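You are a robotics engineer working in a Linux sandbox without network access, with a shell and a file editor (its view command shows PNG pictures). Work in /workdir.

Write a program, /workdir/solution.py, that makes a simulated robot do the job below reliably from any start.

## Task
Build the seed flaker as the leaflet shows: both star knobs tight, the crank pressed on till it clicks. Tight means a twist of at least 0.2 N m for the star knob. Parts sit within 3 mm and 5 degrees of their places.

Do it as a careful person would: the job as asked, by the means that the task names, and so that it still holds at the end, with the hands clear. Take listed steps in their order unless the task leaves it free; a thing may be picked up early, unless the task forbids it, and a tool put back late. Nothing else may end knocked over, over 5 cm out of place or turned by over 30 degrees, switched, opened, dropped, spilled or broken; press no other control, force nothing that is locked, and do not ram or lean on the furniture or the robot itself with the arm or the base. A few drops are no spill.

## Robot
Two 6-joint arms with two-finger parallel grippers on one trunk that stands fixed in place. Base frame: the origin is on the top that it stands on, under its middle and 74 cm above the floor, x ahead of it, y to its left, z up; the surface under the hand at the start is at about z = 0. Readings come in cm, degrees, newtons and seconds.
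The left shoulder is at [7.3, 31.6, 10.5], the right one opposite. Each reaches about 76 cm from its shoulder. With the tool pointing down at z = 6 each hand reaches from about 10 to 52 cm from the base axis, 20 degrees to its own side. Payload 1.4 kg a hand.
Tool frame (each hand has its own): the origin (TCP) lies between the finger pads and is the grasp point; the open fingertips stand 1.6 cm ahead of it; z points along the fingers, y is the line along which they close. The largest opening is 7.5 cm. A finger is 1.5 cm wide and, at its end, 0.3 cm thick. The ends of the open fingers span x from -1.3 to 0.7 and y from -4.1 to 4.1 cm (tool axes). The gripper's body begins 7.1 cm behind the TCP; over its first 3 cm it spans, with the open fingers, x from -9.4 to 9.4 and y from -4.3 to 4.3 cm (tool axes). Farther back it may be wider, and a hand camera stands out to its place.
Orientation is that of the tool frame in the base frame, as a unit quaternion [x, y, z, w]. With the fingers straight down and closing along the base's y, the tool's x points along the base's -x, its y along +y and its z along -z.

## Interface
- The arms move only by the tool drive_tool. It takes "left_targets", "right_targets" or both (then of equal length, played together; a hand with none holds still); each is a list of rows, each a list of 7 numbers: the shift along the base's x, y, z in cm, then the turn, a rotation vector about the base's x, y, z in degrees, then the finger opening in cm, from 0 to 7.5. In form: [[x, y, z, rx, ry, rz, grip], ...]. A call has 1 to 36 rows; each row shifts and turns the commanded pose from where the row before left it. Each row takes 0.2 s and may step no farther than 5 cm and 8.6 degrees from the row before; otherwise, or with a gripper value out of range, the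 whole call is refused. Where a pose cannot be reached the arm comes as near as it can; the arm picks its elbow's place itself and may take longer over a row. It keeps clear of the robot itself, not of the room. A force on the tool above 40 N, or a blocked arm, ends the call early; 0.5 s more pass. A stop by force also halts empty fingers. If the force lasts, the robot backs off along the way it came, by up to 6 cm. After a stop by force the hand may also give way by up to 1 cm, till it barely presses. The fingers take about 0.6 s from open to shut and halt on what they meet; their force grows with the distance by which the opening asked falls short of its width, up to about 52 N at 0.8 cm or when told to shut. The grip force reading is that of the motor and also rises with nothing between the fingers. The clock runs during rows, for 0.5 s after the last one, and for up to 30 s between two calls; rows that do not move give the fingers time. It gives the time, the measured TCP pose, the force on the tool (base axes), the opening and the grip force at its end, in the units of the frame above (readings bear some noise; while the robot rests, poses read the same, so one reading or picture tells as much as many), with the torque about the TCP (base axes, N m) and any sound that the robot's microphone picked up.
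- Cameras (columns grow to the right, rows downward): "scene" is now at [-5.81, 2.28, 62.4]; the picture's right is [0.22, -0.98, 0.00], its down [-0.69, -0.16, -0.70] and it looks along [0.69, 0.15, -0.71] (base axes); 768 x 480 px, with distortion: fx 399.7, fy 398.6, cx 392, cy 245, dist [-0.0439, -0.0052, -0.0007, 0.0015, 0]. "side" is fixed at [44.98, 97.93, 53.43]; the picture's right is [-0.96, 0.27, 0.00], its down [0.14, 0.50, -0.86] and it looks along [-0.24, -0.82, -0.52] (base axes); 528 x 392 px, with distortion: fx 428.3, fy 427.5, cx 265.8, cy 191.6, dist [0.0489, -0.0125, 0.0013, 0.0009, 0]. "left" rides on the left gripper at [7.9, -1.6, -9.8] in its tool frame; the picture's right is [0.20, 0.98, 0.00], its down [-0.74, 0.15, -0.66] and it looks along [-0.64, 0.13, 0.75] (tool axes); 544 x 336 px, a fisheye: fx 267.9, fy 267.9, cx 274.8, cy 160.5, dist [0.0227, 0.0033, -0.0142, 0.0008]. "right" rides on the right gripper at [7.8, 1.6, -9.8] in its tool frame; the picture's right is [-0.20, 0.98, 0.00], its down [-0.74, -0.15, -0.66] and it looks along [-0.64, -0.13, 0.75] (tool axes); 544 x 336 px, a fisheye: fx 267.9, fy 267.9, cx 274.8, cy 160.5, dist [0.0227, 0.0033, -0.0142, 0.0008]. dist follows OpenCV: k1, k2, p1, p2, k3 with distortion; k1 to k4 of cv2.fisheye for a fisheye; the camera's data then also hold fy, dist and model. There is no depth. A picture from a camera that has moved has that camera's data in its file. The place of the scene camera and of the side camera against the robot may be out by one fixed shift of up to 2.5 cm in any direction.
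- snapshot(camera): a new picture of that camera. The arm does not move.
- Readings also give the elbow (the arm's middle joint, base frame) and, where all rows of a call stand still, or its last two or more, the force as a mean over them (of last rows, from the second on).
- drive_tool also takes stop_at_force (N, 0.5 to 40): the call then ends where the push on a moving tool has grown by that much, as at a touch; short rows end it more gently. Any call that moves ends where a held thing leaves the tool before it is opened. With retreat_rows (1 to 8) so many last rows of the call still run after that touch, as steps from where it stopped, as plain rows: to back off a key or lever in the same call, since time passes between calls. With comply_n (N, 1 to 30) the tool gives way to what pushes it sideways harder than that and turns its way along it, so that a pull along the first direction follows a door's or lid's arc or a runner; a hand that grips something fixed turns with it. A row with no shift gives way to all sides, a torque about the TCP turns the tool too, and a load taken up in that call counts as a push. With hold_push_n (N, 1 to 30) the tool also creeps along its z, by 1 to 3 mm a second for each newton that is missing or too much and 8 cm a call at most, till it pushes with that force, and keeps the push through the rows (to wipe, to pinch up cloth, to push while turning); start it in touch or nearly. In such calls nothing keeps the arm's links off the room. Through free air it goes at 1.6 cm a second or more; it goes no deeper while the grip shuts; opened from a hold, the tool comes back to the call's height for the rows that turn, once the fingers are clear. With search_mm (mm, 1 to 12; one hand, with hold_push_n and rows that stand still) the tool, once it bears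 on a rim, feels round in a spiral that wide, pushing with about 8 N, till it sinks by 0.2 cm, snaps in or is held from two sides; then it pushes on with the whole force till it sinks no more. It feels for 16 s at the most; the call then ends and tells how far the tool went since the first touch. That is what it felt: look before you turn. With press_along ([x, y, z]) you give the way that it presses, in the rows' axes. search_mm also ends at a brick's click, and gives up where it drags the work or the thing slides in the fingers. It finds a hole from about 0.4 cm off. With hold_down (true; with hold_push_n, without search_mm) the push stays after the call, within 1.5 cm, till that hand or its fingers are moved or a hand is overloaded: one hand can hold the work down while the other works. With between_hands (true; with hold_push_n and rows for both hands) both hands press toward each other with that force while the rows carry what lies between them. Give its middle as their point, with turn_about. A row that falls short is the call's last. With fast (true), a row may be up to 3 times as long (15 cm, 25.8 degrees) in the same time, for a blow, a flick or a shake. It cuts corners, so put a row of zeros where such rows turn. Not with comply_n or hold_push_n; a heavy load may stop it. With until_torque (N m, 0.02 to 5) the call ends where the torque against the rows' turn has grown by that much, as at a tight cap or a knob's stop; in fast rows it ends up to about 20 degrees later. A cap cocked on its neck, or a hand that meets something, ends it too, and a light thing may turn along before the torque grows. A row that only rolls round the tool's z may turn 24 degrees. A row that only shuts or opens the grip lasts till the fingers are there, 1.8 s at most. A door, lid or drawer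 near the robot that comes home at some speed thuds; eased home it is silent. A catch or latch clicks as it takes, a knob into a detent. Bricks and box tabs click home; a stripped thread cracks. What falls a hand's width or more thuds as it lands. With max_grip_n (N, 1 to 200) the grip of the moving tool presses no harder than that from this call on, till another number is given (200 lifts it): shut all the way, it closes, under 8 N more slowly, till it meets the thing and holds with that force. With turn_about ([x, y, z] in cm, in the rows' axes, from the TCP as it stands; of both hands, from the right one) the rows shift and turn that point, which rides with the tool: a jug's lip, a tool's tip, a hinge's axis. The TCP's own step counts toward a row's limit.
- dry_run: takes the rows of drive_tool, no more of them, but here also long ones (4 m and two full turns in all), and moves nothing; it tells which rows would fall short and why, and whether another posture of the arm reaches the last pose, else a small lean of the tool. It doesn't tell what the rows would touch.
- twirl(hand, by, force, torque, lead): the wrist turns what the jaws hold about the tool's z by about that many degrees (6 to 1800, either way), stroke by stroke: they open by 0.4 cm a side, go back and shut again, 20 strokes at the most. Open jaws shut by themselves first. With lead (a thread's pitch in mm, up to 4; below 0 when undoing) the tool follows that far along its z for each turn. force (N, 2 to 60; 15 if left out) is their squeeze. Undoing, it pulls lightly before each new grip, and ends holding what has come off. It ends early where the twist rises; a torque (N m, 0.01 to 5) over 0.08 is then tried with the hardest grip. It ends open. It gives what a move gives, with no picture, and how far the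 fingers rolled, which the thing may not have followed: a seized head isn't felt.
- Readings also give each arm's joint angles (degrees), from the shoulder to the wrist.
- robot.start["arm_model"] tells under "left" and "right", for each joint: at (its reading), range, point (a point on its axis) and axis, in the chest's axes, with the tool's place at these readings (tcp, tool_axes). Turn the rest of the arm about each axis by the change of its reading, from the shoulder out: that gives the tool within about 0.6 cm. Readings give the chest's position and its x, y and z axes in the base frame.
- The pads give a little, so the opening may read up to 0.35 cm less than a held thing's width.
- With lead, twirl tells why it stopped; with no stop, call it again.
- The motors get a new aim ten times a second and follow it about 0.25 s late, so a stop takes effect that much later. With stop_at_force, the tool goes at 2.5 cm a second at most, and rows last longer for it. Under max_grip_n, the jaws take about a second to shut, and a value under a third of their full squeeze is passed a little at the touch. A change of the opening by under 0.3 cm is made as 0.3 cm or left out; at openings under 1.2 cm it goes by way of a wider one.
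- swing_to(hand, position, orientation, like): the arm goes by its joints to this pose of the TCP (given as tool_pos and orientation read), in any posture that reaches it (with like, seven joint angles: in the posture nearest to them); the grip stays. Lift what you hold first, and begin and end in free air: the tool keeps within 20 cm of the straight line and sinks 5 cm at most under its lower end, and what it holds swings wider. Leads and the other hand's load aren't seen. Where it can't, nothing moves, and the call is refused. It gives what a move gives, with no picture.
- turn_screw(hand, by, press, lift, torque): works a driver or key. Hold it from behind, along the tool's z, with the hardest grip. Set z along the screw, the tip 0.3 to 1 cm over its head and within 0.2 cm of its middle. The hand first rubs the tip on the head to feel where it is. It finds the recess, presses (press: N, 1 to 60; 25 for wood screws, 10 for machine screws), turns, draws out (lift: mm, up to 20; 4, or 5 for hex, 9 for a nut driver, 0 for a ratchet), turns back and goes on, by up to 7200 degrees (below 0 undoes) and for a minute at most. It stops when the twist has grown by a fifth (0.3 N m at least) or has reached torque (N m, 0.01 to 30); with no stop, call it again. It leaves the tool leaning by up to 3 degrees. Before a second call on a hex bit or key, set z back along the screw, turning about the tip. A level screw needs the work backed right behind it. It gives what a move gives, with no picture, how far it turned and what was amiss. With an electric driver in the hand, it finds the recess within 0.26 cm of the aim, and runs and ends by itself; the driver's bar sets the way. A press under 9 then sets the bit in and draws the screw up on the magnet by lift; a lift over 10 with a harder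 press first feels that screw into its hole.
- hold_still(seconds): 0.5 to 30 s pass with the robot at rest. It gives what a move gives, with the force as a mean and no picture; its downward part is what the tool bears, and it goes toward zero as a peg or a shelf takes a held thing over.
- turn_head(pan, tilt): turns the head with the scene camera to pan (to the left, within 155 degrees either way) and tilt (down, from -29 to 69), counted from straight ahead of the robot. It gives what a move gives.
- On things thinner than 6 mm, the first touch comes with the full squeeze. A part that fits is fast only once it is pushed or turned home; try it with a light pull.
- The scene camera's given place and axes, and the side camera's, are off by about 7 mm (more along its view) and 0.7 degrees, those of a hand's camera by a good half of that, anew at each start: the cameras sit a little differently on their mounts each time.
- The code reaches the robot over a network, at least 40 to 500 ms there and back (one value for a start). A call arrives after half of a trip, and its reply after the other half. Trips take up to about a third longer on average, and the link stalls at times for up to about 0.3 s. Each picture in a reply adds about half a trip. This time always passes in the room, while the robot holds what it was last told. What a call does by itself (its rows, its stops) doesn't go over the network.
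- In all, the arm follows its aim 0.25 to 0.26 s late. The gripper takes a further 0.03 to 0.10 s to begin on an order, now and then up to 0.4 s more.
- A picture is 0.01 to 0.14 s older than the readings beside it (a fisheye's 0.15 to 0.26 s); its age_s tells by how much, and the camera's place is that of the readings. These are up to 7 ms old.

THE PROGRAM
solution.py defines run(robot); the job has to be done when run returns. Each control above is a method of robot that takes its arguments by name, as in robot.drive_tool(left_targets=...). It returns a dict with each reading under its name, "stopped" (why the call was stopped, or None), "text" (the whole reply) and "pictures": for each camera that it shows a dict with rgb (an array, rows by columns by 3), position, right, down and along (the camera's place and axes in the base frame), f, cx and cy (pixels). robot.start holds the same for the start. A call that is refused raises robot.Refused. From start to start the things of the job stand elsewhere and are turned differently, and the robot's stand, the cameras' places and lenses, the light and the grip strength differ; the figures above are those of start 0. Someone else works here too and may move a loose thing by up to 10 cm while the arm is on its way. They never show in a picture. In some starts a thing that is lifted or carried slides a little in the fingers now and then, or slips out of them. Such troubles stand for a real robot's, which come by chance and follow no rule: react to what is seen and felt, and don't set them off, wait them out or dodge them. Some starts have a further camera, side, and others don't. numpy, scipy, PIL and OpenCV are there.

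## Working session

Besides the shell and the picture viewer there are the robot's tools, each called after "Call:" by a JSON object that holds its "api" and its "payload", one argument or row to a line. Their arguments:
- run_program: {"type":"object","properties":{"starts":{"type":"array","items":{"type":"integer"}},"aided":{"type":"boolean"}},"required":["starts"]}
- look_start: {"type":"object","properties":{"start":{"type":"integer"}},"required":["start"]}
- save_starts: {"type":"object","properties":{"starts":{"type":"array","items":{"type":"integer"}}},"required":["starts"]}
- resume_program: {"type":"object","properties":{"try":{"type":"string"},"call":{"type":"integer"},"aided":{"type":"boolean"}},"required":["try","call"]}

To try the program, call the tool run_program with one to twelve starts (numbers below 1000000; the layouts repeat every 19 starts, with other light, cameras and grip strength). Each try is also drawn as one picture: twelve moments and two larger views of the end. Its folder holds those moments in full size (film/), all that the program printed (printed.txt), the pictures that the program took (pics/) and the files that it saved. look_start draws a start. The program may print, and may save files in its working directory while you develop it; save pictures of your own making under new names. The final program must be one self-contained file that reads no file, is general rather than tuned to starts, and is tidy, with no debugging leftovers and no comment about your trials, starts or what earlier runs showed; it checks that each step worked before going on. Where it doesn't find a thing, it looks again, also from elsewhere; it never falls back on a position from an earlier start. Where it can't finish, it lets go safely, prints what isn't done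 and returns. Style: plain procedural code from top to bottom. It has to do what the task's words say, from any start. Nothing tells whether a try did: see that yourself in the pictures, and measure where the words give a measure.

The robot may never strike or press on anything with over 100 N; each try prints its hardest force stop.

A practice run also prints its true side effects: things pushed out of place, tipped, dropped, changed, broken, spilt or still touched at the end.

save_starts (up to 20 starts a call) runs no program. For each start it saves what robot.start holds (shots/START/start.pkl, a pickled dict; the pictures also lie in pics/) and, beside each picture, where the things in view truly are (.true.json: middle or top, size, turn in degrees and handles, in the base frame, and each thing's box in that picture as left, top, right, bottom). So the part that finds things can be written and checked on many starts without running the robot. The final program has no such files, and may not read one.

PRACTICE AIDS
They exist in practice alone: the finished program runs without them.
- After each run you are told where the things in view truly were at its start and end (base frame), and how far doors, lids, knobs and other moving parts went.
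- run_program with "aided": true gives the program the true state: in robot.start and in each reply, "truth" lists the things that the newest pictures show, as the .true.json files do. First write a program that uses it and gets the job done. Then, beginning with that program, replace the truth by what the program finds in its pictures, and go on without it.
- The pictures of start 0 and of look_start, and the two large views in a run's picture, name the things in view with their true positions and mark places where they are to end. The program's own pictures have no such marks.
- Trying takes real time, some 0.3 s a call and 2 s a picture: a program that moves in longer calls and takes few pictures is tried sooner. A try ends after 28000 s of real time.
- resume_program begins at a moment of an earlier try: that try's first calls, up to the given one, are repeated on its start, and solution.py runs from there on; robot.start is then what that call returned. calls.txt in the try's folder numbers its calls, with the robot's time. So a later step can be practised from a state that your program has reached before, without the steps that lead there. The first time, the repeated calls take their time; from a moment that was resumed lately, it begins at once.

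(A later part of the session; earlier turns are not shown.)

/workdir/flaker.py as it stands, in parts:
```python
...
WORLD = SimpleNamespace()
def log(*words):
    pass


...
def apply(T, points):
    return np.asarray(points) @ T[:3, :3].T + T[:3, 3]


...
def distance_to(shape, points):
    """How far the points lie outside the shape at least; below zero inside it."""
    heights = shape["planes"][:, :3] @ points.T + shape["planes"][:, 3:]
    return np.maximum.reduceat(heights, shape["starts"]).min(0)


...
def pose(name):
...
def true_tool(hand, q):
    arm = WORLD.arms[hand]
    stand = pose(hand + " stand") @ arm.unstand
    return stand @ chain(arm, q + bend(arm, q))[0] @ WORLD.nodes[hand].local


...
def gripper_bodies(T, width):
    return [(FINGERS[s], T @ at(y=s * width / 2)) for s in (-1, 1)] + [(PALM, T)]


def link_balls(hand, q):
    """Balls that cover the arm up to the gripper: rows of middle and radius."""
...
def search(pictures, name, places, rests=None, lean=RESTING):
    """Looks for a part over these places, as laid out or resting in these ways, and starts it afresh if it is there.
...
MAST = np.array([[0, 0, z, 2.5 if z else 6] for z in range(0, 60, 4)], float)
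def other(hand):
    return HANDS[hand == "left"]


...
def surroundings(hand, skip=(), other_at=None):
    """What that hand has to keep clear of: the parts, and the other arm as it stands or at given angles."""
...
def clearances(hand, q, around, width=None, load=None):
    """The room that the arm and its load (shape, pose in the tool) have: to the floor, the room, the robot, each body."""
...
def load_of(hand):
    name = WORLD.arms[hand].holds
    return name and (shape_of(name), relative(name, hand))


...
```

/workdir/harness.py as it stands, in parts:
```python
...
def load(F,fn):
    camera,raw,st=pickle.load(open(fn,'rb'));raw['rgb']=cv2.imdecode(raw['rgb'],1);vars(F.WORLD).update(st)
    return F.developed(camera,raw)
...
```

Call:
{"api": "run_program", "payload": {
  "starts": [19,20,21,22,23,24]
}}

```text
start 19: the program ran to its end; ended at 1905 s after 811 calls; force stops 0; side effects: fl hopper is still touched; picture: runs/039_start19/film.png
truly, at the start (base frame, cm): flaker foot middle [40.7, 20.4, 1.3], turned 85.0 degrees; flaker side middle [44.5, 45.5, 7.0], turned -90.0 degrees; guard panel middle [42.0, 55.2, 3.4], turned -90.0 degrees; bearing block middle [33.0, 44.0, 1.9], turned -90.0 degrees; bearing block middle [27.0, 44.0, 1.9], turned -90.0 degrees; flaker side middle [44.5, 39.0, 7.0], turned 90.0 degrees; guard panel middle [47.5, 55.2, 3.4], turned -90.0 degrees; bearing block middle [33.0, 38.2, 1.9], turned -90.0 degrees; bearing block middle [27.0, 38.2, 1.9], turned -90.0 degrees; long roller middle [26.5, -4.4, 2.0], turned 0.0 degrees; short roller middle [33.2, -3.0, 2.0], turned 0.0 degrees; flaker top middle [30.5, 54.5, 1.9], turned -90.0 degrees; seed hopper middle [49.7, -21.7, 3.9], turned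 -171.0 degrees; hopper lid middle [34.8, -22.0, 2.1], turned -90.0 degrees; flake drawer middle [44.4, -11.0, 2.2], turned -90.0 degrees; star knob middle [26.0, -17.5, 1.2], turned -90.0 degrees
truly, at the end (base frame, cm): flaker foot middle [30.8, 16.7, 1.3], turned -81.0 degrees; flaker side middle [30.2, 20.6, 7.6], turned -81.0 degrees; guard panel middle [34.7, 17.3, 9.4], turned 100.0 degrees; bearing block middle [28.5, 20.3, 10.9], turned -81.0 degrees; bearing block middle [29.8, 12.5, 10.9], turned -81.0 degrees; flaker side middle [31.5, 12.8, 7.6], turned 99.0 degrees; guard panel middle [26.9, 16.1, 9.4], turned 99.0 degrees; bearing block middle [31.8, 20.9, 10.9], turned -81.0 degrees; bearing block middle [33.1, 13.0, 10.9], turned -81.0 degrees; long roller middle [29.4, 15.0, 9.0], turned -171.0 degrees; short roller middle [32.4, 16.9, 9.0], turned 9.0 degrees; flaker top middle [30.8, 16.7, 13.0], turned -80.0 degrees; seed hopper middle [31.2, 17.2, 18.4], turned -69.0 degrees; hopper lid middle [34.8, -22.0, 2.1], turned -90.0 degrees; flake drawer middle [29.7, 16.6, 4.4], turned -81.0 degrees; star knob middle [31.5, 12.8, 14.3], turned 3.0 degrees

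  File "/workdir/frozen/f024117.py", line 1257, in play
    return drive(hand, aims, **options)
  File "/workdir/frozen/f024117.py", line 1230, in drive
    reply = note(WORLD.robot.drive_tool(**{hand + "_targets": rows[first:first + 36]}, **options))
  File "/workdir/frozen/f024117.py", line 623, in note
    note_tool(hand, read_tool(reply, hand))
    ~~~~~~~~~^^^^^^^^^^^^^^^^^^^^^^^^^^^^^^
  File "/workdir/frozen/f024117.py", line 614, in note_tool
    kept = np.exp(-norm(q - arm.q) / 50)
                        ~~^~~~~~~
TypeError: unsupported operand type(s) for -: 'NoneType' and 'float'

811 calls, wall 2332 cpu 161

start 20: the program ran to its end; ended at 1840 s after 748 calls; force stops 0; side effects: none; picture: runs/039_start20/film.png
truly, at the start (base frame, cm): flaker foot middle [39.5, 26.9, 1.3], turned -74.0 degrees; flaker side middle [43.0, 51.3, 7.0], turned -86.0 degrees; guard panel middle [39.9, 60.9, 3.4], turned -86.0 degrees; bearing block middle [31.6, 49.1, 1.9], turned -86.0 degrees; bearing block middle [25.7, 48.6, 1.9], turned -86.0 degrees; flaker side middle [43.5, 44.9, 7.0], turned 94.0 degrees; guard panel middle [45.3, 61.3, 3.4], turned -86.0 degrees; bearing block middle [32.0, 43.3, 1.9], turned -86.0 degrees; bearing block middle [26.1, 42.9, 1.9], turned -86.0 degrees; long roller middle [26.5, 0.6, 2.0], turned 0.0 degrees; short roller middle [33.2, 2.0, 2.0], turned 0.0 degrees; flaker top middle [28.4, 59.4, 1.9], turned -86.0 degrees; seed hopper middle [44.3, -16.4, 3.9], turned -109.0 degrees; hopper lid middle [34.8, -17.0, 2.1], turned -90.0 degrees; flake drawer middle [44.4, -6.0, 2.2], turned -90.0 degrees; star knob middle [26.0, -12.5, 1.2], turned -90.0 degrees
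truly, at the end (base frame, cm): flaker foot middle [32.7, 23.6, 1.3], turned -70.0 degrees; flaker side middle [31.2, 27.3, 7.6], turned -70.0 degrees; guard panel middle [36.3, 24.9, 9.4], turned 111.0 degrees; bearing block middle [29.7, 26.7, 10.9], turned -70.0 degrees; bearing block middle [32.5, 19.2, 10.9], turned -70.0 degrees; flaker side middle [34.1, 19.8, 7.6], turned 110.0 degrees; guard panel middle [29.0, 22.3, 9.4], turned 110.0 degrees; bearing block middle [32.8, 27.9, 10.9], turned -69.0 degrees; bearing block middle [35.6, 20.4, 10.9], turned -70.0 degrees; long roller middle [31.7, 21.6, 9.0], turned -159.0 degrees; short roller middle [34.2, 24.2, 9.0], turned 21.0 degrees; flaker top middle [32.7, 23.6, 13.0], turned -70.0 degrees; seed hopper middle [32.7, 23.6, 16.2], turned -98.0 degrees; hopper lid middle [32.8, 23.6, 20.7], turned -41.0 degrees; flake drawer middle [31.6, 23.1, 4.4], turned -69.0 degrees; star knob middle [31.2, 27.3, 14.3], turned -89.0 degrees
748 calls, wall 2165 cpu 184

start 21: the program ran to its end; ended at 1794 s after 766 calls; force stops 0; side effects: none; picture: runs/039_start21/film.png
truly, at the start (base frame, cm): flaker foot middle [40.0, 16.9, 1.3], turned 80.0 degrees; flaker side middle [43.3, 45.8, 7.0], turned -89.0 degrees; guard panel middle [40.6, 55.5, 3.4], turned -89.0 degrees; bearing block middle [31.9, 44.1, 1.9], turned -89.0 degrees; bearing block middle [25.9, 43.9, 1.9], turned -89.0 degrees; flaker side middle [43.3, 39.3, 7.0], turned 91.0 degrees; guard panel middle [46.1, 55.6, 3.4], turned -89.0 degrees; bearing block middle [32.0, 38.3, 1.9], turned -89.0 degrees; bearing block middle [26.0, 38.1, 1.9], turned -89.0 degrees; long roller middle [26.5, -4.4, 2.0],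 turned 0.0 degrees; short roller middle [33.2, -3.0, 2.0], turned 0.0 degrees; flaker top middle [29.1, 54.5, 1.9], turned -89.0 degrees; seed hopper middle [45.1, -24.7, 3.9], turned 32.0 degrees; hopper lid middle [34.8, -22.0, 2.1], turned -90.0 degrees; flake drawer middle [44.4, -11.0, 2.2], turned -90.0 degrees; star knob middle [26.0, -17.5, 1.2], turned -90.0 degrees
truly, at the end (base frame, cm): flaker foot middle [30.5, 16.5, 1.3], turned -83.0 degrees; flaker side middle [30.0, 20.4, 7.6], turned -82.0 degrees; guard panel middle [34.3, 17.0, 9.4], turned 98.0 degrees; bearing block middle [28.3, 20.2, 10.9], turned -82.0 degrees; bearing block middle [29.4, 12.3, 10.9], turned -83.0 degrees; flaker side middle [31.0, 12.5, 7.6], turned 97.0 degrees; guard panel middle [26.6, 16.0, 9.4], turned 98.0 degrees; bearing block middle [31.6, 20.7, 10.9], turned -83.0 degrees; bearing block middle [32.6, 12.7, 10.9], turned -83.0 degrees; long roller middle [29.1, 14.9, 9.0], turned -172.0 degrees; short roller middle [32.1, 16.6, 9.0], turned 8.0 degrees; flaker top middle [30.5, 16.4, 13.0], turned -83.0 degrees; seed hopper middle [30.6, 16.4, 16.2], turned 136.0 degrees; hopper lid middle [30.6, 16.4, 20.7], turned -83.0 degrees; flake drawer middle [29.4, 16.4, 4.4], turned -82.0 degrees; star knob middle [30.0, 20.4, 14.3], turned -65.0 degrees
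766 calls, wall 2180 cpu 178

start 22: the program ran to its end; ended at 2238 s after 893 calls; force stops 0; side effects: none; picture: runs/039_start22/film.png
truly, at the start (base frame, cm): flaker foot middle [41.4, 25.8, 1.3], turned -145.0 degrees; flaker side middle [43.9, 50.4, 7.0], turned -89.0 degrees; guard panel middle [41.1, 60.1, 3.4], turned -89.0 degrees; bearing block middle [32.4, 48.6, 1.9], turned -89.0 degrees; bearing block middle [26.4, 48.5, 1.9], turned -89.0 degrees; flaker side middle [44.1, 43.9, 7.0], turned 91.0 degrees; guard panel middle [46.6, 60.2, 3.4], turned -89.0 degrees; bearing block middle [32.6, 42.8, 1.9], turned -89.0 degrees; bearing block middle [26.6, 42.7, 1.9], turned -89.0 degrees; long roller middle [26.5, -0.1, 2.0], turned 0.0 degrees; short roller middle [33.2, 1.3, 2.0], turned 0.0 degrees; flaker top middle [29.7, 59.0, 1.9], turned -89.0 degrees; seed hopper middle [46.0, -18.1, 3.9], turned -90.0 degrees; hopper lid middle [34.8, -17.7, 2.1], turned -90.0 degrees; flake drawer middle [44.4, -6.6, 2.2], turned -90.0 degrees; star knob middle [26.0, -13.2, 1.2], turned -90.0 degrees
truly, at the end (base frame, cm): flaker foot middle [31.9, 22.6, 1.3], turned -74.0 degrees; flaker side middle [30.8, 26.4, 7.6], turned -74.0 degrees; guard panel middle [35.7, 23.7, 9.4], turned 106.0 degrees; bearing block middle [29.2, 26.0, 11.0], turned -74.0 degrees; bearing block middle [31.5, 18.4, 11.0], turned 106.0 degrees; flaker side middle [33.1, 18.8, 7.6], turned 106.0 degrees; guard panel middle [28.3, 21.5, 9.4], turned 106.0 degrees; bearing block middle [32.4, 26.9, 10.9], turned -74.0 degrees; bearing block middle [34.7, 19.3, 10.9], turned -74.0 degrees; long roller middle [30.8, 20.8, 9.0], turned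 -164.0 degrees; short roller middle [33.5, 23.1, 9.0], turned 17.0 degrees; flaker top middle [32.0, 22.6, 13.0], turned -74.0 degrees; seed hopper middle [32.1, 22.6, 16.2], turned -13.0 degrees; hopper lid middle [32.2, 22.6, 20.7], turned -44.0 degrees; flake drawer middle [30.9, 22.4, 4.4], turned -74.0 degrees; star knob middle [30.8, 26.4, 14.3], turned -26.0 degrees
893 calls, wall 2764 cpu 201

start 23: the program ran to its end; ended at 2496 s after 789 calls; force stops 0; side effects: none; picture: runs/039_start23/film.png
truly, at the start (base frame, cm): flaker foot middle [39.6, 23.2, 1.3], turned 81.0 degrees; flaker side middle [43.5, 50.0, 7.0], turned -90.0 degrees; guard panel middle [40.9, 59.7, 3.4], turned -90.0 degrees; bearing block middle [32.0, 48.4, 1.9], turned -90.0 degrees; bearing block middle [26.0, 48.3, 1.9], turned -90.0 degrees; flaker side middle [43.6, 43.5, 7.0], turned 90.0 degrees; guard panel middle [46.4, 59.7, 3.4], turned -90.0 degrees; bearing block middle [32.1, 42.6, 1.9], turned -90.0 degrees; bearing block middle [26.1, 42.5, 1.9], turned -90.0 degrees; long roller middle [26.5, 0.6, 2.0], turned 0.0 degrees; short roller middle [33.2, 2.0, 2.0], turned 0.0 degrees; flaker top middle [29.5, 58.8, 1.9], turned -90.0 degrees; seed hopper middle [46.0, -17.5, 3.9], turned -90.0 degrees; hopper lid middle [34.8, -17.0, 2.1], turned -90.0 degrees; flake drawer middle [44.4, -6.0, 2.2], turned -90.0 degrees; star knob middle [26.0, -12.5, 1.2], turned -90.0 degrees
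truly, at the end (base frame, cm): flaker foot middle [33.2, 23.2, 1.3], turned -66.0 degrees; flaker side middle [31.5, 26.8, 7.6], turned -66.0 degrees; guard panel middle [36.7, 24.8, 9.4], turned 115.0 degrees; bearing block middle [30.0, 26.2, 11.0], turned -66.0 degrees; bearing block middle [33.4, 18.9, 11.0], turned -66.0 degrees; flaker side middle [34.9, 19.5, 7.6], turned 114.0 degrees; guard panel middle [29.5, 21.7, 9.4], turned 115.0 degrees; bearing block middle [32.9, 27.5, 10.9], turned -66.0 degrees; bearing block middle [36.3, 20.3, 10.9], turned -66.0 degrees; long roller middle [32.2, 21.3, 9.0], turned -155.0 degrees; short roller middle [34.6, 23.9, 9.0], turned 25.0 degrees; flaker top middle [33.1, 23.3, 13.0], turned -65.0 degrees; seed hopper middle [46.0, -17.5, 3.9], turned -90.0 degrees; hopper lid middle [34.8, -17.0, 2.1], turned -90.0 degrees; flake drawer middle [28.2, 21.0, 4.4], turned -65.0 degrees; star knob middle [31.5, 26.8, 14.3], turned -68.0 degrees
in persist
    return step(*arguments)
  File "/workdir/frozen/f024117.py", line 2440, in fit
    hand, seat = WORLD.threaded.get(name) or fetch(name)
                                             ~~~~~^^^^^^
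  File "/workdir/frozen/f024117.py", line 2046, in fetch
    take_up(name, goals, known)
    ~~~~~~~^^^^^^^^^^^^^^^^^^^^
  File "/workdir/frozen/f024117.py", line 2019, in take_up
    look_for(name)
    ~~~~~~~~^^^^^^
  File "/workdir/harness.py", line 97, in look_for
    if len(fails)>=LOST: raise RuntimeError('lost')
                         ^^^^^^^^^^^^^^^^^^^^^^^^^^
RuntimeError: lost

789 calls, wall 3184 cpu 544

start 24: the program ran to its end; ended at 1872 s after 791 calls; force stops 0; side effects: none; picture: runs/039_start24/film.png
truly, at the start (base frame, cm): flaker foot middle [40.6, 15.4, 1.3], turned -165.0 degrees; flaker side middle [43.4, 45.9, 7.0], turned -88.0 degrees; guard panel middle [40.5, 55.5, 3.4], turned -88.0 degrees; bearing block middle [31.9, 44.0, 1.9], turned -88.0 degrees; bearing block middle [25.9, 43.7, 1.9], turned -88.0 degrees; flaker side middle [43.6, 39.4, 7.0], turned 92.0 degrees; guard panel middle [46.0, 55.7, 3.4], turned -88.0 degrees; bearing block middle [32.1, 38.2, 1.9], turned -88.0 degrees; bearing block middle [26.1, 38.0, 1.9], turned -88.0 degrees; long roller middle [26.5, -4.4, 2.0], turned 0.0 degrees; short roller middle [33.2, -3.0, 2.0], turned 0.0 degrees; flaker top middle [29.1, 54.4, 1.9], turned -88.0 degrees; seed hopper middle [48.3, -21.1, 3.9], turned 158.0 degrees; hopper lid middle [34.8, -22.0, 2.1], turned -90.0 degrees; flake drawer middle [44.4, -11.0, 2.2], turned -90.0 degrees; star knob middle [26.0, -17.5, 1.2], turned -90.0 degrees
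truly, at the end (base frame, cm): flaker foot middle [29.7, 17.4, 1.3], turned -80.0 degrees; flaker side middle [28.9, 21.4, 7.6], turned -81.0 degrees; guard panel middle [33.5, 18.0, 9.4], turned 101.0 degrees; bearing block middle [28.8, 13.1, 10.9], turned -80.0 degrees; bearing block middle [27.3, 21.1, 10.9], turned -81.0 degrees; flaker side middle [30.4, 13.4, 7.6], turned 100.0 degrees; guard panel middle [25.8, 16.7, 9.4], turned 101.0 degrees; bearing block middle [32.1, 13.7, 10.9], turned -80.0 degrees; bearing block middle [30.5, 21.6, 10.9], turned -81.0 degrees; long roller middle [28.3, 15.7, 9.0], turned -170.0 degrees; short roller middle [31.3, 17.6, 9.0], turned 11.0 degrees; flaker top middle [29.6, 17.4, 13.0], turned -79.0 degrees; seed hopper middle [29.7, 17.4, 16.2], turned -98.0 degrees; hopper lid middle [34.9, -22.1, 2.1], turned -90.0 degrees; flake drawer middle [28.5, 17.3, 4.4], turned -81.0 degrees; star knob middle [28.9, 21.4, 14.3], turned -20.0 degrees
Gave up: the right arm can't reach. Not fitted: hopper, lid.
791 calls, wall 2493 cpu 176
```

```bash
cd /workdir; for s in 19 20 21 22 23 24; do echo "== $s"; grep -h "TROUBLE\|CHECK" runs/039_start$s/log.txt | cut -c1-150 | tr '\n' ';' | sed 's/CHECK //g'; echo; done; cat lg
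```

```text
== 19
36 survey;69 slide_foot;93 side 1;117 side 2;143 short roller;169 long roller;191 block 1;215 block 2;237 block 3;266 block 4;289 panel 1;313 panel 2;339 top;530 knob 1;672 knob 2;716 crank;747 drawer;811 crash;811 TROUBLE crash in note     note_tool(hand, read_tool(reply, hand))     ~~~~~~~~~^^^^^^^^^^^^^^^^^^^^^^^^^^^^^^   File "/workdir/frozen/f024117.py",;
== 20
44 survey;56 slide_foot;82 side 1;105 side 2;127 short roller;151 long roller;171 block 1;194 block 2;203 TROUBLE the right arm has met something on its way;203 t203;224 block 3;247 block 4;276 panel 1;303 panel 2;326 top;442 knob 1;579 knob 2;638 crank;665 TROUBLE an arm was stopped while on its way: left hand out of reach, approached as far as the arm can;665 t665;698 drawer;719 hopper;745 lid;748 clear_away;
== 21
33 survey;66 slide_foot;91 side 1;113 side 2;136 short roller;160 long roller;180 block 1;202 block 2;225 block 3;250 block 4;275 panel 1;303 panel 2;326 top;445 knob 1;580 knob 2;651 crank;710 drawer;734 hopper;762 lid;766 clear_away;
== 22
40 survey;58 slide_foot;81 side 1;109 side 2;143 short roller;166 long roller;189 block 1;212 block 2;232 block 3;237 TROUBLE an arm was stopped while lifting the block 4: stopped in row 5 (left hand): the held thing left the tool; the commanded pose is now the me;237 t237;302 TROUBLE the block 4 sticks on its way in;302 t302;338 block 4;363 panel 1;396 panel 2;417 top;539 knob 1;739 knob 2;776 crank;821 drawer;828 TROUBLE the fingers didn't close well on the hopper;828 t828;869 hopper;890 lid;893 clear_away;
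== 23
35 survey;69 slide_foot;91 side 1;141 side 2;168 short roller;191 long roller;216 TROUBLE the block 1 sticks on its way in;216 t216;241 block 1;264 block 2;286 block 3;311 block 4;336 panel 1;363 panel 2;388 top;503 knob 1;631 knob 2;682 crank;720 TROUBLE an arm was stopped while on its way: left hand out of reach, approached as far as the arm can;720 t720;725 TROUBLE no hand can bring the drawer to its place;725 t725;756 TROUBLE the drawer is nowhere to be seen;756 t756;789 crash;789 TROUBLE crash  ~~~~~~~^^^^^^^^^^^^^^^^^^^^   File "/workdir/frozen/f024117.py", line 2019, in take_up     look_for(name)     ~~~~~~~~^^^^^^   File;
== 24
33 survey;48 slide_foot;73 side 1;99 side 2;121 short roller;144 long roller;163 block 1;185 block 2;208 block 3;232 block 4;259 panel 1;259 TROUBLE no hand can bring the panel 2 to its place;259 t259;321 panel 2;343 top;479 knob 1;703 knob 2;741 crank;770 drawer;788 TROUBLE the right arm can't reach;788 t788;788 TROUBLE the right arm can't reach;788 t788;788 TROUBLE the right arm can't reach;788 t788;788 TROUBLE the right arm can't reach;788 t788;788 TROUBLE the right arm can't reach;788 t788;788 TROUBLE the right arm can't reach;788 t788;788 TROUBLE the right arm can't reach;788 t788;788 TROUBLE the right arm can't reach;788 t788;788 TROUBLE the right arm can't reach;791 clear_away;
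#!/bin/bash
# usage: lg run [from] [to]
d=$(ls -d /workdir/runs/$1* | awk '{print length, $0}' | sort -n | head -1 | cut -d' ' -f2)
awk -v a=${2:-0} -v b=${3:-99999} '$1>=a && $1<=b' $d/log.txt | sed "s/drive_tool {'\(.\)[a-z]*_targets': /\1/;s/np.True_/Y/g;s/np.False_/N/g" | grep -v "^[0-9]* {" | awk '/^[0-9]+     /{printf " |%s", substr($0,index($0,$2));next}{printf "\n%s",$0}END{print ""}' | sed 's/  */ /g' | cut -c1-${W:-260}
```

```bash
cd /workdir && W=200 ./lg 039_start19 747 811 | cut -c1-200 | grep -v ' pic ' | tail -75
```

```text
756 r32} t=1804 ([32.3, 13.77, 22.33], [-1.3, -3.7, -2.1], 0.18) 
756 arrived 0.3
759 l10} t=1808 ([24.3, 23.87, 22.97], [0.8, 2.0, 1.8], 7.51) 
759 arrived 0.5
760 r9} t=1811 ([32.35, 13.84, 21.62], [1.1, 2.2, 1.0], 0.18) 
762 line hopper 0.55 [-0.52 0.88 0. ] [0.88 0.68 0.37] [1. 1. 1. 1. 1. 1.]
763 r9} t=1814 ([32.32, 13.81, 21.42], [-0.4, 1.5, 1.0], 0.18) 
763 line hopper 0.38 [-0.23 -0.39 0. ] [0.39 0.11 0.49] [False True True True False False]
764 r6} t=1815 ([32.39, 13.98, 20.98], [-2.2, -3.3, 0.3], 0.18) 
764 entered hopper 0.07 [-1.09 -0.05 0. ] [0.25 0.27 0.24 1.49 1.55 7.16]
766 r3} t=1817 ([32.56, 14.12, 22.68], [-0.4, 0.5, -1.0], 0.18) 
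767 l21} t=1823 ([17.34, 18.72, 24.22], [0.8, 1.3, 2.0], 7.51) 
767 arrived 0.7
769 r9} t=1826 ([32.48, 13.88, 21.64], [0.6, 1.6, 1.0], 0.18) 
771 line hopper 0.51 [-0.78 1.93 0. ] [1.93 1.59 0.81] [1. 1. 1. 1. 1. 1.]
772 r9} t=1828 ([32.35, 13.98, 21.91], [0.4, 1.9, 1.1], 0.18) 
772 line hopper 0.85 [-2.6 1.31 0. ] [2.6 2.13 0.42] [ True True True True True True]
773 r9} t=1831 ([32.39, 14.01, 21.77], [0.0, 1.3, 0.9], 0.18) 
773 line hopper 0.70 [-2.57 1.56 0. ] [2.57 2.22 0.34] [False True True True False False]
774 r9} t=1833 ([32.4, 14.04, 21.97], [-1.4, -0.7, -1.7], 0.18) 
774 line hopper 0.91 [-3.13 1.93 0. ] [3.13 2.8 0.31] [False True True True False False]
775 r9} t=1836 ([32.39, 13.97, 22.03], [-2.0, -4.0, -4.3], 0.18) 
775 line hopper 0.97 [-2.63 2. 0. ] [2.63 2.59 0.01] [False True True True False False]
776 r9} t=1838 ([32.35, 13.96, 21.64], [-1.9, -2.4, -2.3], 0.18) 
776 line hopper 0.57 [-1.76 0.89 0. ] [1.76 1.49 0.25] [False True True True False False]
777 r9} t=1841 ([32.39, 14.04, 21.59], [0.2, 1.5, 0.6], 0.18) 
777 line hopper 0.51 [-2.11 1.03 0. ] [2.11 1.89 0.44] [False True True True False False]
778 r9} t=1843 ([32.45, 14.05, 21.84], [1.0, 3.0, -0.6], 0.18) 
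778 line hopper 0.78 [-2.88 2.33 0. ] [2.88 3. 0.15] [False True True True False False]
779 r9} t=1846 ([32.41, 14.04, 21.9], [0.6, 1.8, 0.7], 0.18) 
779 line hopper 0.84 [-3.08 2.09 0. ] [3.08 3.1 0.29] [False True True True False False]
780 r6} t=1847 ([32.36, 14.0, 21.64], [-1.1, -1.6, -1.9], 0.18) 
780 entered hopper -0.56 [-1.47 0.57 0. ] [0.44 0.48 0.43 1.88 1.7 8.73]
782 r3} t=1849 ([32.33, 14.28, 23.18], [-1.2, -3.8, -3.7], 0.18) 
784 r9} t=1853 ([32.32, 13.91, 21.3], [0.0, -0.6, -1.8], 0.18) 
786 line hopper 0.19 [-1.44 -0.54 0. ] [1.44 0.42 1.02] [1. 1. 1. 1. 1. 1.]
787 r9} t=1856 ([32.51, 13.93, 21.5], [-1.8, -1.2, -1.8], 0.18) 
787 line hopper 0.42 [-1.87 2.09 0. ] [2.09 2.1 0.44] [ True False False False True True]
788 r9} t=1858 ([32.48, 13.86, 21.59], [0.5, 2.3, 0.9], 0.18) 
788 line hopper 0.53 [-1.69 1.02 0. ] [1.69 1.72 0.33] [False True True True False False]
789 r9} t=1860 ([32.52, 13.9, 21.77], [-1.8, -4.1, -4.5], 0.18) 
789 line hopper 0.73 [-2.65 1.93 0. ] [2.65 2.77 0.22] [False True True True False False]
790 r9} t=1863 ([32.43, 13.84, 22.03], [-0.1, 0.2, 0.1], 0.18) 
790 line hopper 0.99 [-2.35 1.11 0. ] [2.35 2.14 0.56] [False True True True False False]
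791 r9} t=1865 ([32.46, 13.86, 21.89], [-0.6, -2.2, -1.8], 0.18) 
791 line hopper 0.85 [-2.38 1.5 0. ] [2.38 2.38 0.36] [False True True True False False]
792 r9} t=1868 ([32.45, 13.84, 22.0], [-1.5, -1.5, -0.1], 0.18) 
792 line hopper 0.96 [-2.27 1.43 0. ] [2.27 2.29 0.34] [False True True True False False]
793 r9} t=1870 ([32.49, 13.86, 21.65], [0.2, 0.1, 0.1], 0.18) 
793 line hopper 0.60 [-1.9 1.52 0. ] [1.9 2.18 0.32] [False True True True False False]
794 r9} t=1873 ([32.51, 13.87, 21.43], [-2.6, -4.3, -4.7], 0.18) 
794 line hopper 0.37 [-1.21 0.99 0. ] [1.21 1.47 0.3 ] [False True True True False False]
795 r6} t=1874 ([32.6, 14.09, 21.16], [0.1, -1.5, -1.3], 0.18) 
795 entered hopper -0.10 [-2.04 2.26 0. ] [ 0.45 0.48 0.43 1.87 1.7 10.06]
797 r3} t=1876 ([32.75, 14.29, 22.61], [-2.1, -4.2, -3.4], 0.18) 
798 l36} t=1885 ([28.5, 27.47, 20.88], [-2.0, -1.4, -2.6], 7.51) 
799 l1} t=1886 ([28.5, 27.46, 20.88], [-1.9, 0.1, -1.4], 7.51) 
799 arrived 0.4
801 r9} t=1889 ([32.32, 14.08, 21.77], [0.2, -0.5, -0.6], 0.18) 
803 line hopper 0.62 [-1.33 0.84 0. ] [1.33 1.18 0.14] [1. 1. 1. 1. 1. 1.]
804 r9} t=1892 ([32.42, 14.27, 21.79], [-1.4, -1.8, -1.0], 0.18) 
804 line hopper 0.69 [-3.79 2.3 0. ] [3.79 3.46 0.36] [False True True True False False]
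805 r9} t=1894 ([32.39, 14.22, 21.81], [-3.1, -4.6, -3.9], 0.18) 
805 line hopper 0.72 [-3.45 1.76 0. ] [3.45 3. 0.53] [False True True True False False]
806 r9} t=1897 ([32.47, 14.17, 21.73], [-1.9, -4.8, -4.5], 0.18) 
806 line hopper 0.64 [-2.75 2.42 0. ] [2.75 2.95 0.21] [False True True True False False]
807 r9} t=1899 ([32.48, 14.17, 21.68], [0.4, 2.1, 1.2], 0.18) 
807 line hopper 0.59 [-2.54 2.38 0. ] [2.54 2.76 0.26] [False True True True False False]
808 r9} t=1901 ([32.42, 14.07, 22.24], [-1.0, -0.8, -1.1], 0.18) 
808 line hopper 1.17 [-2.65 2.52 0. ] [2.65 2.83 0.34] [False True True True False False]
809 r6} t=1903 ([32.42, 14.07, 22.23], [-1.1, -0.5, -0.4], 0.18) 
809 entered hopper -1.16 [-3.21 1.92 0. ] [ 0.32 0.33 0.3 1.63 1.62 11.22]
811 r3} t=1904 ([32.5, 14.3, 23.22], [0.0, -1.8, -1.7], 0.07) {'right hand out of reach, approached as far as the arm can': "row 2 (row 2: the arm can't take that pose from this posture; short by 0.3 
811 CHECK crash
811 TROUBLE crash in note note_tool(hand, read_tool(reply, hand)) ~~~~~~~~~^^^^^^^^^^^^^^^^^^^^^^^^^^^^^^ File "/workdir/frozen/f024117.py", line 614, in note_tool kept = np.exp(-norm(q - arm.q) / 50)
```

```bash
cd /workdir && W=200 ./lg 039_start24 770 791 | cut -c1-220 | head -60
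```

```text
770 pic right |foot q0.74 c0.56 s4 a9 |side 2 q0.68 c0.84 s0 a23 |side 2 wide q0.72 c0.84 s5 a15 |drawer q0.73 c0.57 s26 a35 |top q0.72 c0.83 s4 a6 |side 1 q0.32 c0.87 s1 a4 BAD
770 seated drawer [Y, Y] [-0.24 -0.06 0. 0.36 -0.14 -0.99] [-0.19 -0.02 0.05 0.36 -0.14 -0.73]
770 CHECK drawer
770 TIME wall 2418 robot 2166 cpu 172
771 r36} t=1820 ([43.51, -16.59, 14.48], [0.0, 0.6, 0.8], 3.99) 
772 r13} t=1824 ([45.4, -22.92, 9.41], [-1.5, -0.4, 0.1], 3.99) 
772 arrived 0.4
773 pic right |hopper q0.83 c0.88 s9 a27 
773 over hopper [ 0.21 0.07 0.17 0. -0.29 -0.59]
774 r8} t=1826 ([45.31, -22.88, 7.01], [0.6, 0.3, 2.0], 2.48) 
775 r1} t=1827 ([45.27, -22.86, 6.96], [0.1, 0.4, 2.0], 0.32) 
775 at hopper [-0.07 0.04 -0.04 0.46 0.05 -0.54] 0.32
776 r5} t=1829 ([45.18, -22.91, 9.82], [-1.3, 0.3, -2.6], 0.32) 
777 r31} t=1836 ([31.99, 12.96, 21.37], [-2.3, -4.0, -5.0], 0.32) 
777 arrived 0.3
778 pic right |top q0.84 c0.30 s2 a9 |hopper q0.83 c0.92 s10 a37 
779 l8} t=1839 ([27.89, 28.81, 19.91], [-1.5, 1.2, -1.8], 7.49) 
779 arrived 0.5
780 pic left |foot q0.86 c0.90 s1 a5 |side 1 q0.77 c0.98 s5 a14 |top q0.81 c0.97 s1 a24 |hopper q0.79 c0.98 s2 a33 
781 l17} t=1845 ([22.78, 23.48, 20.89], [-0.2, 1.5, -2.3], 7.49) 
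781 arrived 0.6
782 r9} t=1847 ([32.12, 13.13, 20.33], [1.8, 5.0, 2.6], 0.32) 
783 pic left |top q0.79 c0.96 s10 a27 |side 2 q0.79 c0.60 s1 a6 |hopper q0.84 c0.92 s4 a36 
784 pic right |top q0.70 c0.60 s2 a11 |hopper q0.73 c0.92 s1 a37 
784 line hopper 0.10 [ 0.98 -0.8 0. ] [0.98 1.18 0.22] [1. 1. 1. 1. 1. 1.]
785 r9} t=1850 ([32.22, 13.17, 19.73], [0.2, 1.4, 0.5], 0.32) 
785 line hopper -0.35 [ 0.3 -0.5 0. ] [0.5 0.43 0.16] [False True True True False False]
786 r6} t=1852 ([32.21, 13.17, 19.41], [-2.2, -3.4, -3.2], 0.32) 
786 entered hopper 0.69 [ 0.57 -0.71 0. ] [0.24 0.26 0.23 1.39 1.42 7.15]
787 r6} t=1854 ([32.09, 13.27, 19.31], [2.3, 4.7, 4.7], 0.32) 
787 home hopper 0.04 [-1.13 -1.26 0. ]
788 r1} t=1855 ([32.21, 13.39, 18.91], [1.5, 2.6, 1.5], 1.5) 
788 TROUBLE the right arm can't reach
788 CHECK t788
788 TROUBLE the right arm can't reach
788 CHECK t788
788 TROUBLE the right arm can't reach
788 CHECK t788
788 TROUBLE the right arm can't reach
788 CHECK t788
788 TROUBLE the right arm can't reach
788 CHECK t788
788 TROUBLE the right arm can't reach
788 CHECK t788
788 TROUBLE the right arm can't reach
788 CHECK t788
788 TROUBLE the right arm can't reach
788 CHECK t788
788 TROUBLE the right arm can't reach
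789 l36} t=1863 ([1.26, 60.99, 13.96], [1.8, -4.1, -1.9], 7.49) 
790 l6} t=1865 ([-8.07, 66.1, 16.58], [1.4, -3.3, -2.3], 7.49) 
790 arrived 0.4
791 r30} t=1872 ([26.54, -37.94, 19.08], [1.4, 0.0, 2.0], 1.5) 
791 arrived 0.2
791 CHECK clear_away
791 TIME wall 2493 robot 2237 cpu 176
```

```bash
cd /workdir && W=330 ./lg 039_start23 700 725 | grep -v ' pic ' | cut -c1-420; W=420 ./lg 039_start20 660 672 | grep -v ' pic '; cat > t17.py <<'E'
import pickle,glob,sys,numpy as np
np.set_printoptions(precision=0,suppress=True,linewidth=170)
for d in sorted(glob.glob('runs/03[689]_start*')):
    try: rec=pickle.load(open(d+'/rec.pkl','rb'))
    except Exception as e: continue
    out={}
    for n,hs,fn in rec:
        for h,(aim,q,holds,f,t) in hs.items():
            if holds and fn=='line_up' and q is not None: out.setdefault((holds,h[0]),[]).append(q[2])
    print(d[5:],' '.join('%s:%s%d/%d'%(k[0].replace(' ','')[:4]+k[0][-1]*k[0][-1].isdigit(),k[1],np.median(v),len(v)) for k,v in out.items() if np.median(v)<70 or k[0] in('hopper','lid')))
E
python3 t17.py; python3 -c "
import pickle;s=pickle.load(open('runs/039_start20/ck_lid.pkl','rb'))[1];print(s['arms']['left'].limits,s['arms']['left'].points)"
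```

```text
700 l8} t=1966 ([9.17, -3.25, 4.42], [0.4, -0.2, 1.6], 3.0) 
701 l1} t=1968 ([9.17, -3.28, 4.38], [0.3, 0.8, 2.6], 0.91) 
701 at drawer [ 0.08 -0.14 -0.03 0.32 0.08 0.26] 0.91
702 l5} t=1970 ([9.13, -3.14, 7.53], [0.3, -0.2, -3.4], 0.91) 
703 l14} t=1974 ([17.05, 13.24, 8.74], [0.0, -2.3, 0.0], 0.91) 
703 arrived 0.4
704 l9} t=1976 ([19.07, 14.26, 8.28], [-1.4, 0.3, -1.8], 0.91) 
706 r26} t=1984 ([34.66, 2.61, 14.83], [-2.7, -1.1, -0.6], 7.49) 
706 arrived 0.1
708 r8} t=1989 ([26.91, 0.9, 17.32], [2.3, 2.6, 1.7], 7.49) 
708 arrived 0.4
709 l9} t=1992 ([19.66, 14.65, 7.02], [-1.9, 0.8, -2.1], 0.91) 
711 line drawer 0.52 [-1.31 0. -0.37] [1.31 1.86 0.48] [1. 1. 1. 1. 1. 1.]
712 l9} t=1996 ([19.84, 14.57, 7.0], [-1.9, 0.9, -1.7], 0.91) 
712 line drawer 0.41 [-0.01 0. -0.67] [0.71 0.41 0.34] [ True True True True True True]
713 l9} t=1999 ([19.83, 14.54, 7.02], [-0.6, -0.1, -1.1], 0.91) 
713 line drawer 0.41 [ 0.1 0. -0.06] [0.1 0.19 0.17] [ True True True True True True]
714 l6} t=2001 ([20.9, 15.06, 7.06], [-3.7, -0.1, -1.9], 0.91) 
714 entered drawer 0.65 [ 0.32 0. -0.46] [0.49 0.38 0.45 1.78 2.12 2.35]
715 l14} t=2005 ([25.17, 17.18, 6.86], [-2.4, 1.0, -1.6], 0.91) 
715 home drawer (np.float64(4.451729302312542), array([[-0.03, 0. , 0.02],
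716 l1} t=2006 ([25.29, 17.12, 6.85], [0.4, -0.4, 0.0], 1.94) 
717 l5} t=2008 ([25.15, 17.29, 9.94], [-0.7, -1.3, -2.5], 1.94) 
719 l1} t=2011 ([25.14, 17.26, 9.97], [-0.1, 0.0, -1.1], 0.0) 
720 l27} t=2016 ([18.92, 15.16, 8.36], [0.5, -1.1, 1.8], 0.0) {'left hand out of reach, approached as far as the arm can': "row 18 (row 18: the arm would meet the robot's body; short by 0.8 cm and 0.0 degrees)"}
720 TROUBLE an arm was stopped while on its way: left hand out of reach, approached as far as the arm can
720 CHECK t720
721 l1} t=2018 ([18.9, 15.25, 8.3], [-0.2, -1.5, 1.0], 1.22) 
722 l7} t=2020 ([18.77, 15.46, 10.87], [-0.4, 0.2, -0.6], 1.22) 
723 l36} t=2033 ([24.29, 45.13, 10.53], [-1.7, -2.5, -2.5], 1.22) 
724 l32} t=2040 ([-11.74, 70.38, 17.59], [2.0, -3.4, -2.1], 1.22) 
724 arrived 0.6
725 r22} t=2046 ([26.48, -37.5, 19.64], [0.2, 0.6, -0.2], 7.49) 
725 arrived 0.4
725 TROUBLE no hand can bring the drawer to its place
725 CHECK t725

660 l9} t=1623 ([18.54, 15.93, 8.46], [-2.4, 1.3, -1.4], 0.91) 
662 r22} t=1629 ([37.1, 1.28, 18.07], [-2.2, -1.6, -1.6], 7.49) 
662 arrived 0.3
664 r8} t=1633 ([34.21, 4.95, 15.76], [-3.0, -2.1, -0.8], 7.49) 
664 arrived 0.5
665 l9} t=1634 ([18.05, 16.21, 7.12], [-3.9, 2.3, -1.3], 0.91) {'left hand out of reach, approached as far as the arm can': 'row 3 (row 3: the arm would meet the other arm; short by 0.3 cm and 0.0 degrees)'}
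665 TROUBLE an arm was stopped while on its way: left hand out of reach, approached as far as the arm can
665 CHECK t665
666 in hand drawer [ 0.11 0.01 -0.38 0.13 0.8 -0.13] 7
667 l7} t=1638 ([18.69, 16.15, 10.28], [0.1, -0.9, -1.6], 0.91) 
668 r19} t=1642 ([26.25, -36.34, 20.63], [1.0, -0.6, 0.3], 7.49) 
668 arrived 0.4
669 l15} t=1646 ([17.3, 15.06, 8.75], [0.8, -0.6, 0.1], 0.91) 
669 arrived 1.0
670 l9} t=1649 ([18.89, 15.87, 8.35], [-1.7, 0.8, -0.7], 0.91) 
672 r26} t=1656 ([33.78, 3.29, 13.56], [0.5, -1.5, -0.3], 7.49) 
672 arrived 0.5
036_start2 
036_start3 
036_start4 
036_start5 
036_start7 
036_start9 
038_start10 
038_start11 
038_start12 
038_start13 
038_start15 
038_start16 
039_start19 
039_start20 
039_start21 
039_start22 
039_start23 
039_start24 
[[-148.  173.]
 [ -88.  118.]
 [   2.  175.]
 [ -88.   88.]
 [   2.  178.]
 [-118.  118.]] [[ 5.99       29.99        6.4       ]
 [ 7.98529425 29.99       10.49      ]
 [ 7.99013742 29.99       36.89033636]
 [ 1.98990913 29.99       61.38848242]
 [ 1.98300775 29.99       68.77618965]
 [ 1.98300775 26.45357554 68.77618965]]
```

```bash
cd /workdir && sed -i "s/fn=='line_up'/fn=='settle'/" t17.py && python3 - <<'E'
import pickle,collections
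rec=pickle.load(open('runs/039_start20/rec.pkl','rb'))
print(collections.Counter(r[2] for r in rec))
E
python3 t17.py
```

```text
Counter({'settle': 129, 'swivel': 104, 'travel': 85, 'screw_on': 82, 'let_go': 40, 'go_straight': 37, 'shift': 26, 'pick': 20, 'enter': 20, 'press': 14, 'slide_foot': 5, 'holds_fast': 2, 'push_home': 1})
036_start2 draw:r66/14 hopp:r52/6 lid:l103/3
036_start3 
036_start4 hopp:r112/2 hopp:l94/4 lid:l93/2
036_start5 
036_start7 hopp:r82/1 hopp:l100/3 lid:l92/4
036_start9 
038_start10 
038_start11 
038_start12 
038_start13 
038_start15 
038_start16 
039_start19 hopp:r38/27
039_start20 hopp:l107/3 lid:l95/5
039_start21 hopp:r50/4 lid:l103/7
039_start22 hopp:r114/2 hopp:l92/5 lid:l94/2
039_start23 
039_start24 hopp:r35/3
```

```bash
cd /workdir && grep -h "would meet" runs/*/log.txt | sed 's/.*t=[0-9]* //' | cut -c1-220 | head -30; cat > t18.py <<'E'
import pickle,glob,harness,flaker as F,re
from flaker import *
for d in sorted(glob.glob('runs/03[689]_start*')):
    for l in open(d+'/log.txt'):
        if 'would meet' in l and 'drive_tool' in l:
            n=int(l.split()[0]);h='left' if 'left_t' in l else 'right'
            try: st=pickle.load(open(f'{d}/ck_t{n}.pkl','rb'))[1]
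            except Exception: continue
            vars(WORLD).update(st);arm=WORLD.arms[h];q=arm.q
            links=link_balls(h,q);tool=true_tool(h,q);ol=link_balls(other(h),WORLD.arms[other(h)].q)
            print(d,n,h,re.search('would meet[^;]*;[^"]{0,20}',l).group(0),q,arm.planned)
            for nm,balls in(('mast',MAST),('own',links[:6]),('other',ol)):
                print('  ',nm,'links',(norm(links[6:,None,:3]-balls[:,:3],axis=2)-links[6:,3:]-balls[:,3]).min(0)[:7],'grip',np.min([distance_to(s,apply(inv(T),balls[:,:3]))-balls[:,3] for s,T in gripper_bodies(tool,arm.width)],axis=0)[:13])
            print('   clear',clearances(h,q,surroundings(h),load=load_of(h))[[0,1,2,-3,-2,-1]],'eye',pose(h+' eye')[:3,3])
E
python3 t18.py
```

```text
([37.2, 3.3, 15.69], [-4.6, -4.0, -3.6], 7.5)  {'right hand out of reach, approached as far as the arm can': 'row 11 (row 11: the arm would meet the other arm; short by 2.0 cm and 2.0 degrees)'}
([18.05, 16.21, 7.12], [-3.9, 2.3, -1.3], 0.91)  {'left hand out of reach, approached as far as the arm can': 'row 3 (row 3: the arm would meet the other arm; short by 0.3 cm and 0.0 degrees)'}
([18.92, 15.16, 8.36], [0.5, -1.1, 1.8], 0.0)  {'left hand out of reach, approached as far as the arm can': "row 18 (row 18: the arm would meet the robot's body; short by 0.8 cm and 0.0 degrees)"}
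runs/039_start20 665 left would meet the other arm; short by 0.3 cm and [ 53.59  -9.36 125.49  63.68  90.54 -18.12] [ 53.59  -9.36 125.49  63.68  90.54 -18.12]
   mast links [19.64 20.64 18.52 16.88 15.84 15.46 15.53] grip [12.63 16.2  16.27 16.34 16.42 16.49 16.56 16.63 16.7  16.77 16.84 20.76 24.75]
   own links [16.64 11.82  6.93  1.35 -4.25 -6.19] grip [ 4.53 -0.    2.2   3.9   4.61  9.14]
   other links [33.92 30.   28.35 27.21 26.22 25.93 20.42] grip [23.38 22.48 22.83 22.67 21.52 19.87 17.2  16.03 14.36 12.19  9.04 11.32  8.74]
   clear [2.63 4.5  1.   4.5  4.38 4.5 ] eye [14.96 22.34 17.66]
runs/039_start23 720 left would meet the robot's body; short by 0.8 cm and [ 66.33 -29.1  138.01  49.15 110.19  -2.01] [ 66.33 -29.1  138.01  49.15 110.19  -2.01]
   mast links [18.8  19.53 17.11 15.15 12.93 11.21 10.25] grip [16.16 18.23 16.8  15.37 13.94 12.51 11.08  9.64 12.19 15.74 19.28 22.82 26.36]
   own links [14.    8.59  5.59 -0.01 -5.44 -6.19] grip [ 1.53 -2.19  0.18  3.49  9.01 14.03]
   other links [35.06 30.93 30.3  30.22 30.22 30.78 25.29] grip [23.   21.38 24.52 27.17 28.81 29.96 27.03 25.61 23.68 21.25 16.94 18.3  15.11]
   clear [ 4.5   4.5  -1.19  4.5   4.5   4.5 ] eye [11.78 23.99 13.36]
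```

```bash
cd /workdir && W=250 ./lg 039_start20 199 207; W=250 ./lg 039_start23 203 219; cat runs/039_*/log.txt | grep -o "arrived [0-9.]*" | awk '{print int($2*2)/2}' | sort -n | uniq -c | tr '\n' ' '
```

```text
199 l5} t=532 ([31.19, 49.99, 6.91], [0.1, -1.0, -2.0], 1.99) 
200 l35} t=540 ([29.75, 26.71, 17.36], [-0.3, -0.4, 1.0], 1.99) 
200 arrived 0.2
201 pic left |foot q0.92 c0.48 s0 a6 |side 1 q0.79 c0.94 s1 a29 |side 2 q0.77 c0.76 s6 a52 |block 3 q0.83 c0.98 s1 a35 
202 pic right |foot q0.79 c0.80 s0 a6 |side 2 q0.79 c0.92 s0 a28 |side 1 q0.75 c0.95 s2 a26 |block 3 q0.70 c0.87 s1 a14 |block 3 wide q0.79 c0.86 s1 a16 
203 r18} t=546 ([37.63, 14.27, 23.61], [-3.4, -2.4, -4.3], 7.49) 
203 arrived 5.1
203 TROUBLE the right arm has met something on its way
203 CHECK t203
204 pic left |block 3 q0.83 c0.98 s0 a34 
204 in hand block 3 [-0.03 -0.02 -0.12 -0.39 -2.28 0.36] 14
205 r34} t=555 ([26.4, -36.31, 20.89], [1.3, -0.3, 2.2], 7.49) 
205 arrived 0.6
206 l9} t=557 ([29.87, 26.64, 17.55], [-0.4, -0.2, 0.6], 1.99) 
207 pic left |foot q0.85 c0.80 s1 a6 |side 1 q0.76 c0.92 s0 a29 |side 2 q0.77 c0.73 s2 a52 |block 3 q0.74 c0.98 s0 a34 

203 r24} t=612 ([17.95, 12.04, 18.79], [0.2, -3.1, -1.3], 7.49) 
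203 arrived 0.3
204 l9} t=614 ([33.03, 27.3, 16.25], [-0.3, -0.3, 0.7], 2.01) 
205 pic left |foot q0.98 c0.60 s0 a3 |side 1 q0.71 c0.86 s0 a34 |side 1 wide q0.71 c0.84 s0 a34 |side 2 q0.82 c0.86 s2 a50 |block 1 q0.70 c0.98 s1 a38 |block 1 wide q0.74 c0.98 s1 a38 
206 pic right |foot q0.66 c0.85 s1 a26 |foot wide q0.63 c0.85 s1 a24 |side 2 q0.74 c0.87 s0 a18 |side 1 q0.63 c0.77 s0 a22 |side 1 wide q0.64 c0.77 s0 a22 |block 1 q0.49 c0.78 s0 a9 BAD |block 1 wide q0.68 c0.89 s1 a11 
206 line block 1 0.06 [1.32 0.48 0. ] [1.33 1.47 1.09] [1. 1. 1. 1. 1. 1.]
207 l10} t=620 ([32.68, 27.09, 16.62], [0.0, -1.0, 1.5], 2.01) 
207 line block 1 0.31 [0.39 0.39 0. ] [0.41 0.51 0.15] [ True True True True True True]
208 l9} t=622 ([32.56, 27.07, 16.4], [0.3, -0.5, 0.2], 2.01) 
208 line block 1 0.09 [ 0.22 -1.3 0. ] [1.31 0.85 0.7 ] [False True True True False False]
209 l9} t=625 ([32.66, 27.14, 16.63], [-0.4, -0.6, 0.1], 2.01) 
209 line block 1 0.32 [-0.07 0.32 0. ] [0.34 0.17 0.22] [ True True True True True True]
210 l6} t=628 ([32.9, 27.08, 15.46], [-0.4, 0.1, -0.5], 2.01) 
210 entered block 1 0.81 [0.91 0.8 0. ] [ 1.07 3.16 0.59 30.13 15.66 19.27]
211 l10} t=630 ([32.79, 27.07, 14.31], [2.4, 0.4, 11.0], 2.01) 
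212 pic left |foot q0.91 c0.60 s1 a4 |side 1 q0.66 c0.91 s2 a51 |side 1 wide q0.69 c0.91 s2 a51 |side 2 q0.84 c0.77 s1 a55 |block 1 q0.78 c0.80 s1 a27 
213 pic right |foot q0.69 c0.86 s0 a27 |foot wide q0.70 c0.85 s0 a27 |side 2 q0.74 c0.94 s0 a18 |side 1 q0.67 c0.77 s0 a22 |side 1 wide q0.69 c0.77 s0 a21 |block 1 q0.43 c0.43 s0 a6 BAD |block 1 wide q0.80 c0.40 s1 a5 
213 home block 1 1.12 [1.26 3.08 0. ]
214 l9} t=635 ([32.72, 26.96, 14.1], [1.2, 1.7, 11.8], 2.01) 
215 pic left |side 1 q0.69 c0.80 s10 a45 |side 1 wide q0.69 c0.80 s4 a46 |side 2 q0.83 c0.80 s4 a57 |block 1 q0.77 c0.93 s4 a24 
216 pic right |foot q0.70 c0.87 s0 a27 |foot wide q0.71 c0.87 s0 a26 |side 2 q0.73 c0.93 s0 a18 |side 1 q0.62 c0.76 s0 a22 |side 1 wide q0.64 c0.76 s0 a21 |block 1 q0.56 c0.40 s0 a6 |block 1 wide q0.56 c0.10 s5 a7 BAD
216 home block 1 0.83 [1.37 0.26 0. ]
216 TROUBLE the block 1 sticks on its way in
216 CHECK t216
217 pic left |block 1 q0.73 c0.93 s0 a30 
217 in hand block 1 [ 0.06 -0.03 -0.05 1.79 -7.96 2.29] 23
218 l8} t=642 ([32.7, 27.14, 17.47], [-1.1, 0.1, -2.8], 2.01) 
219 r36} t=650 ([26.34, -37.48, 19.77], [1.8, 0.6, 1.7], 7.49) 
    499 0     156 0.5       1 1       1 1.5       1 5 
```

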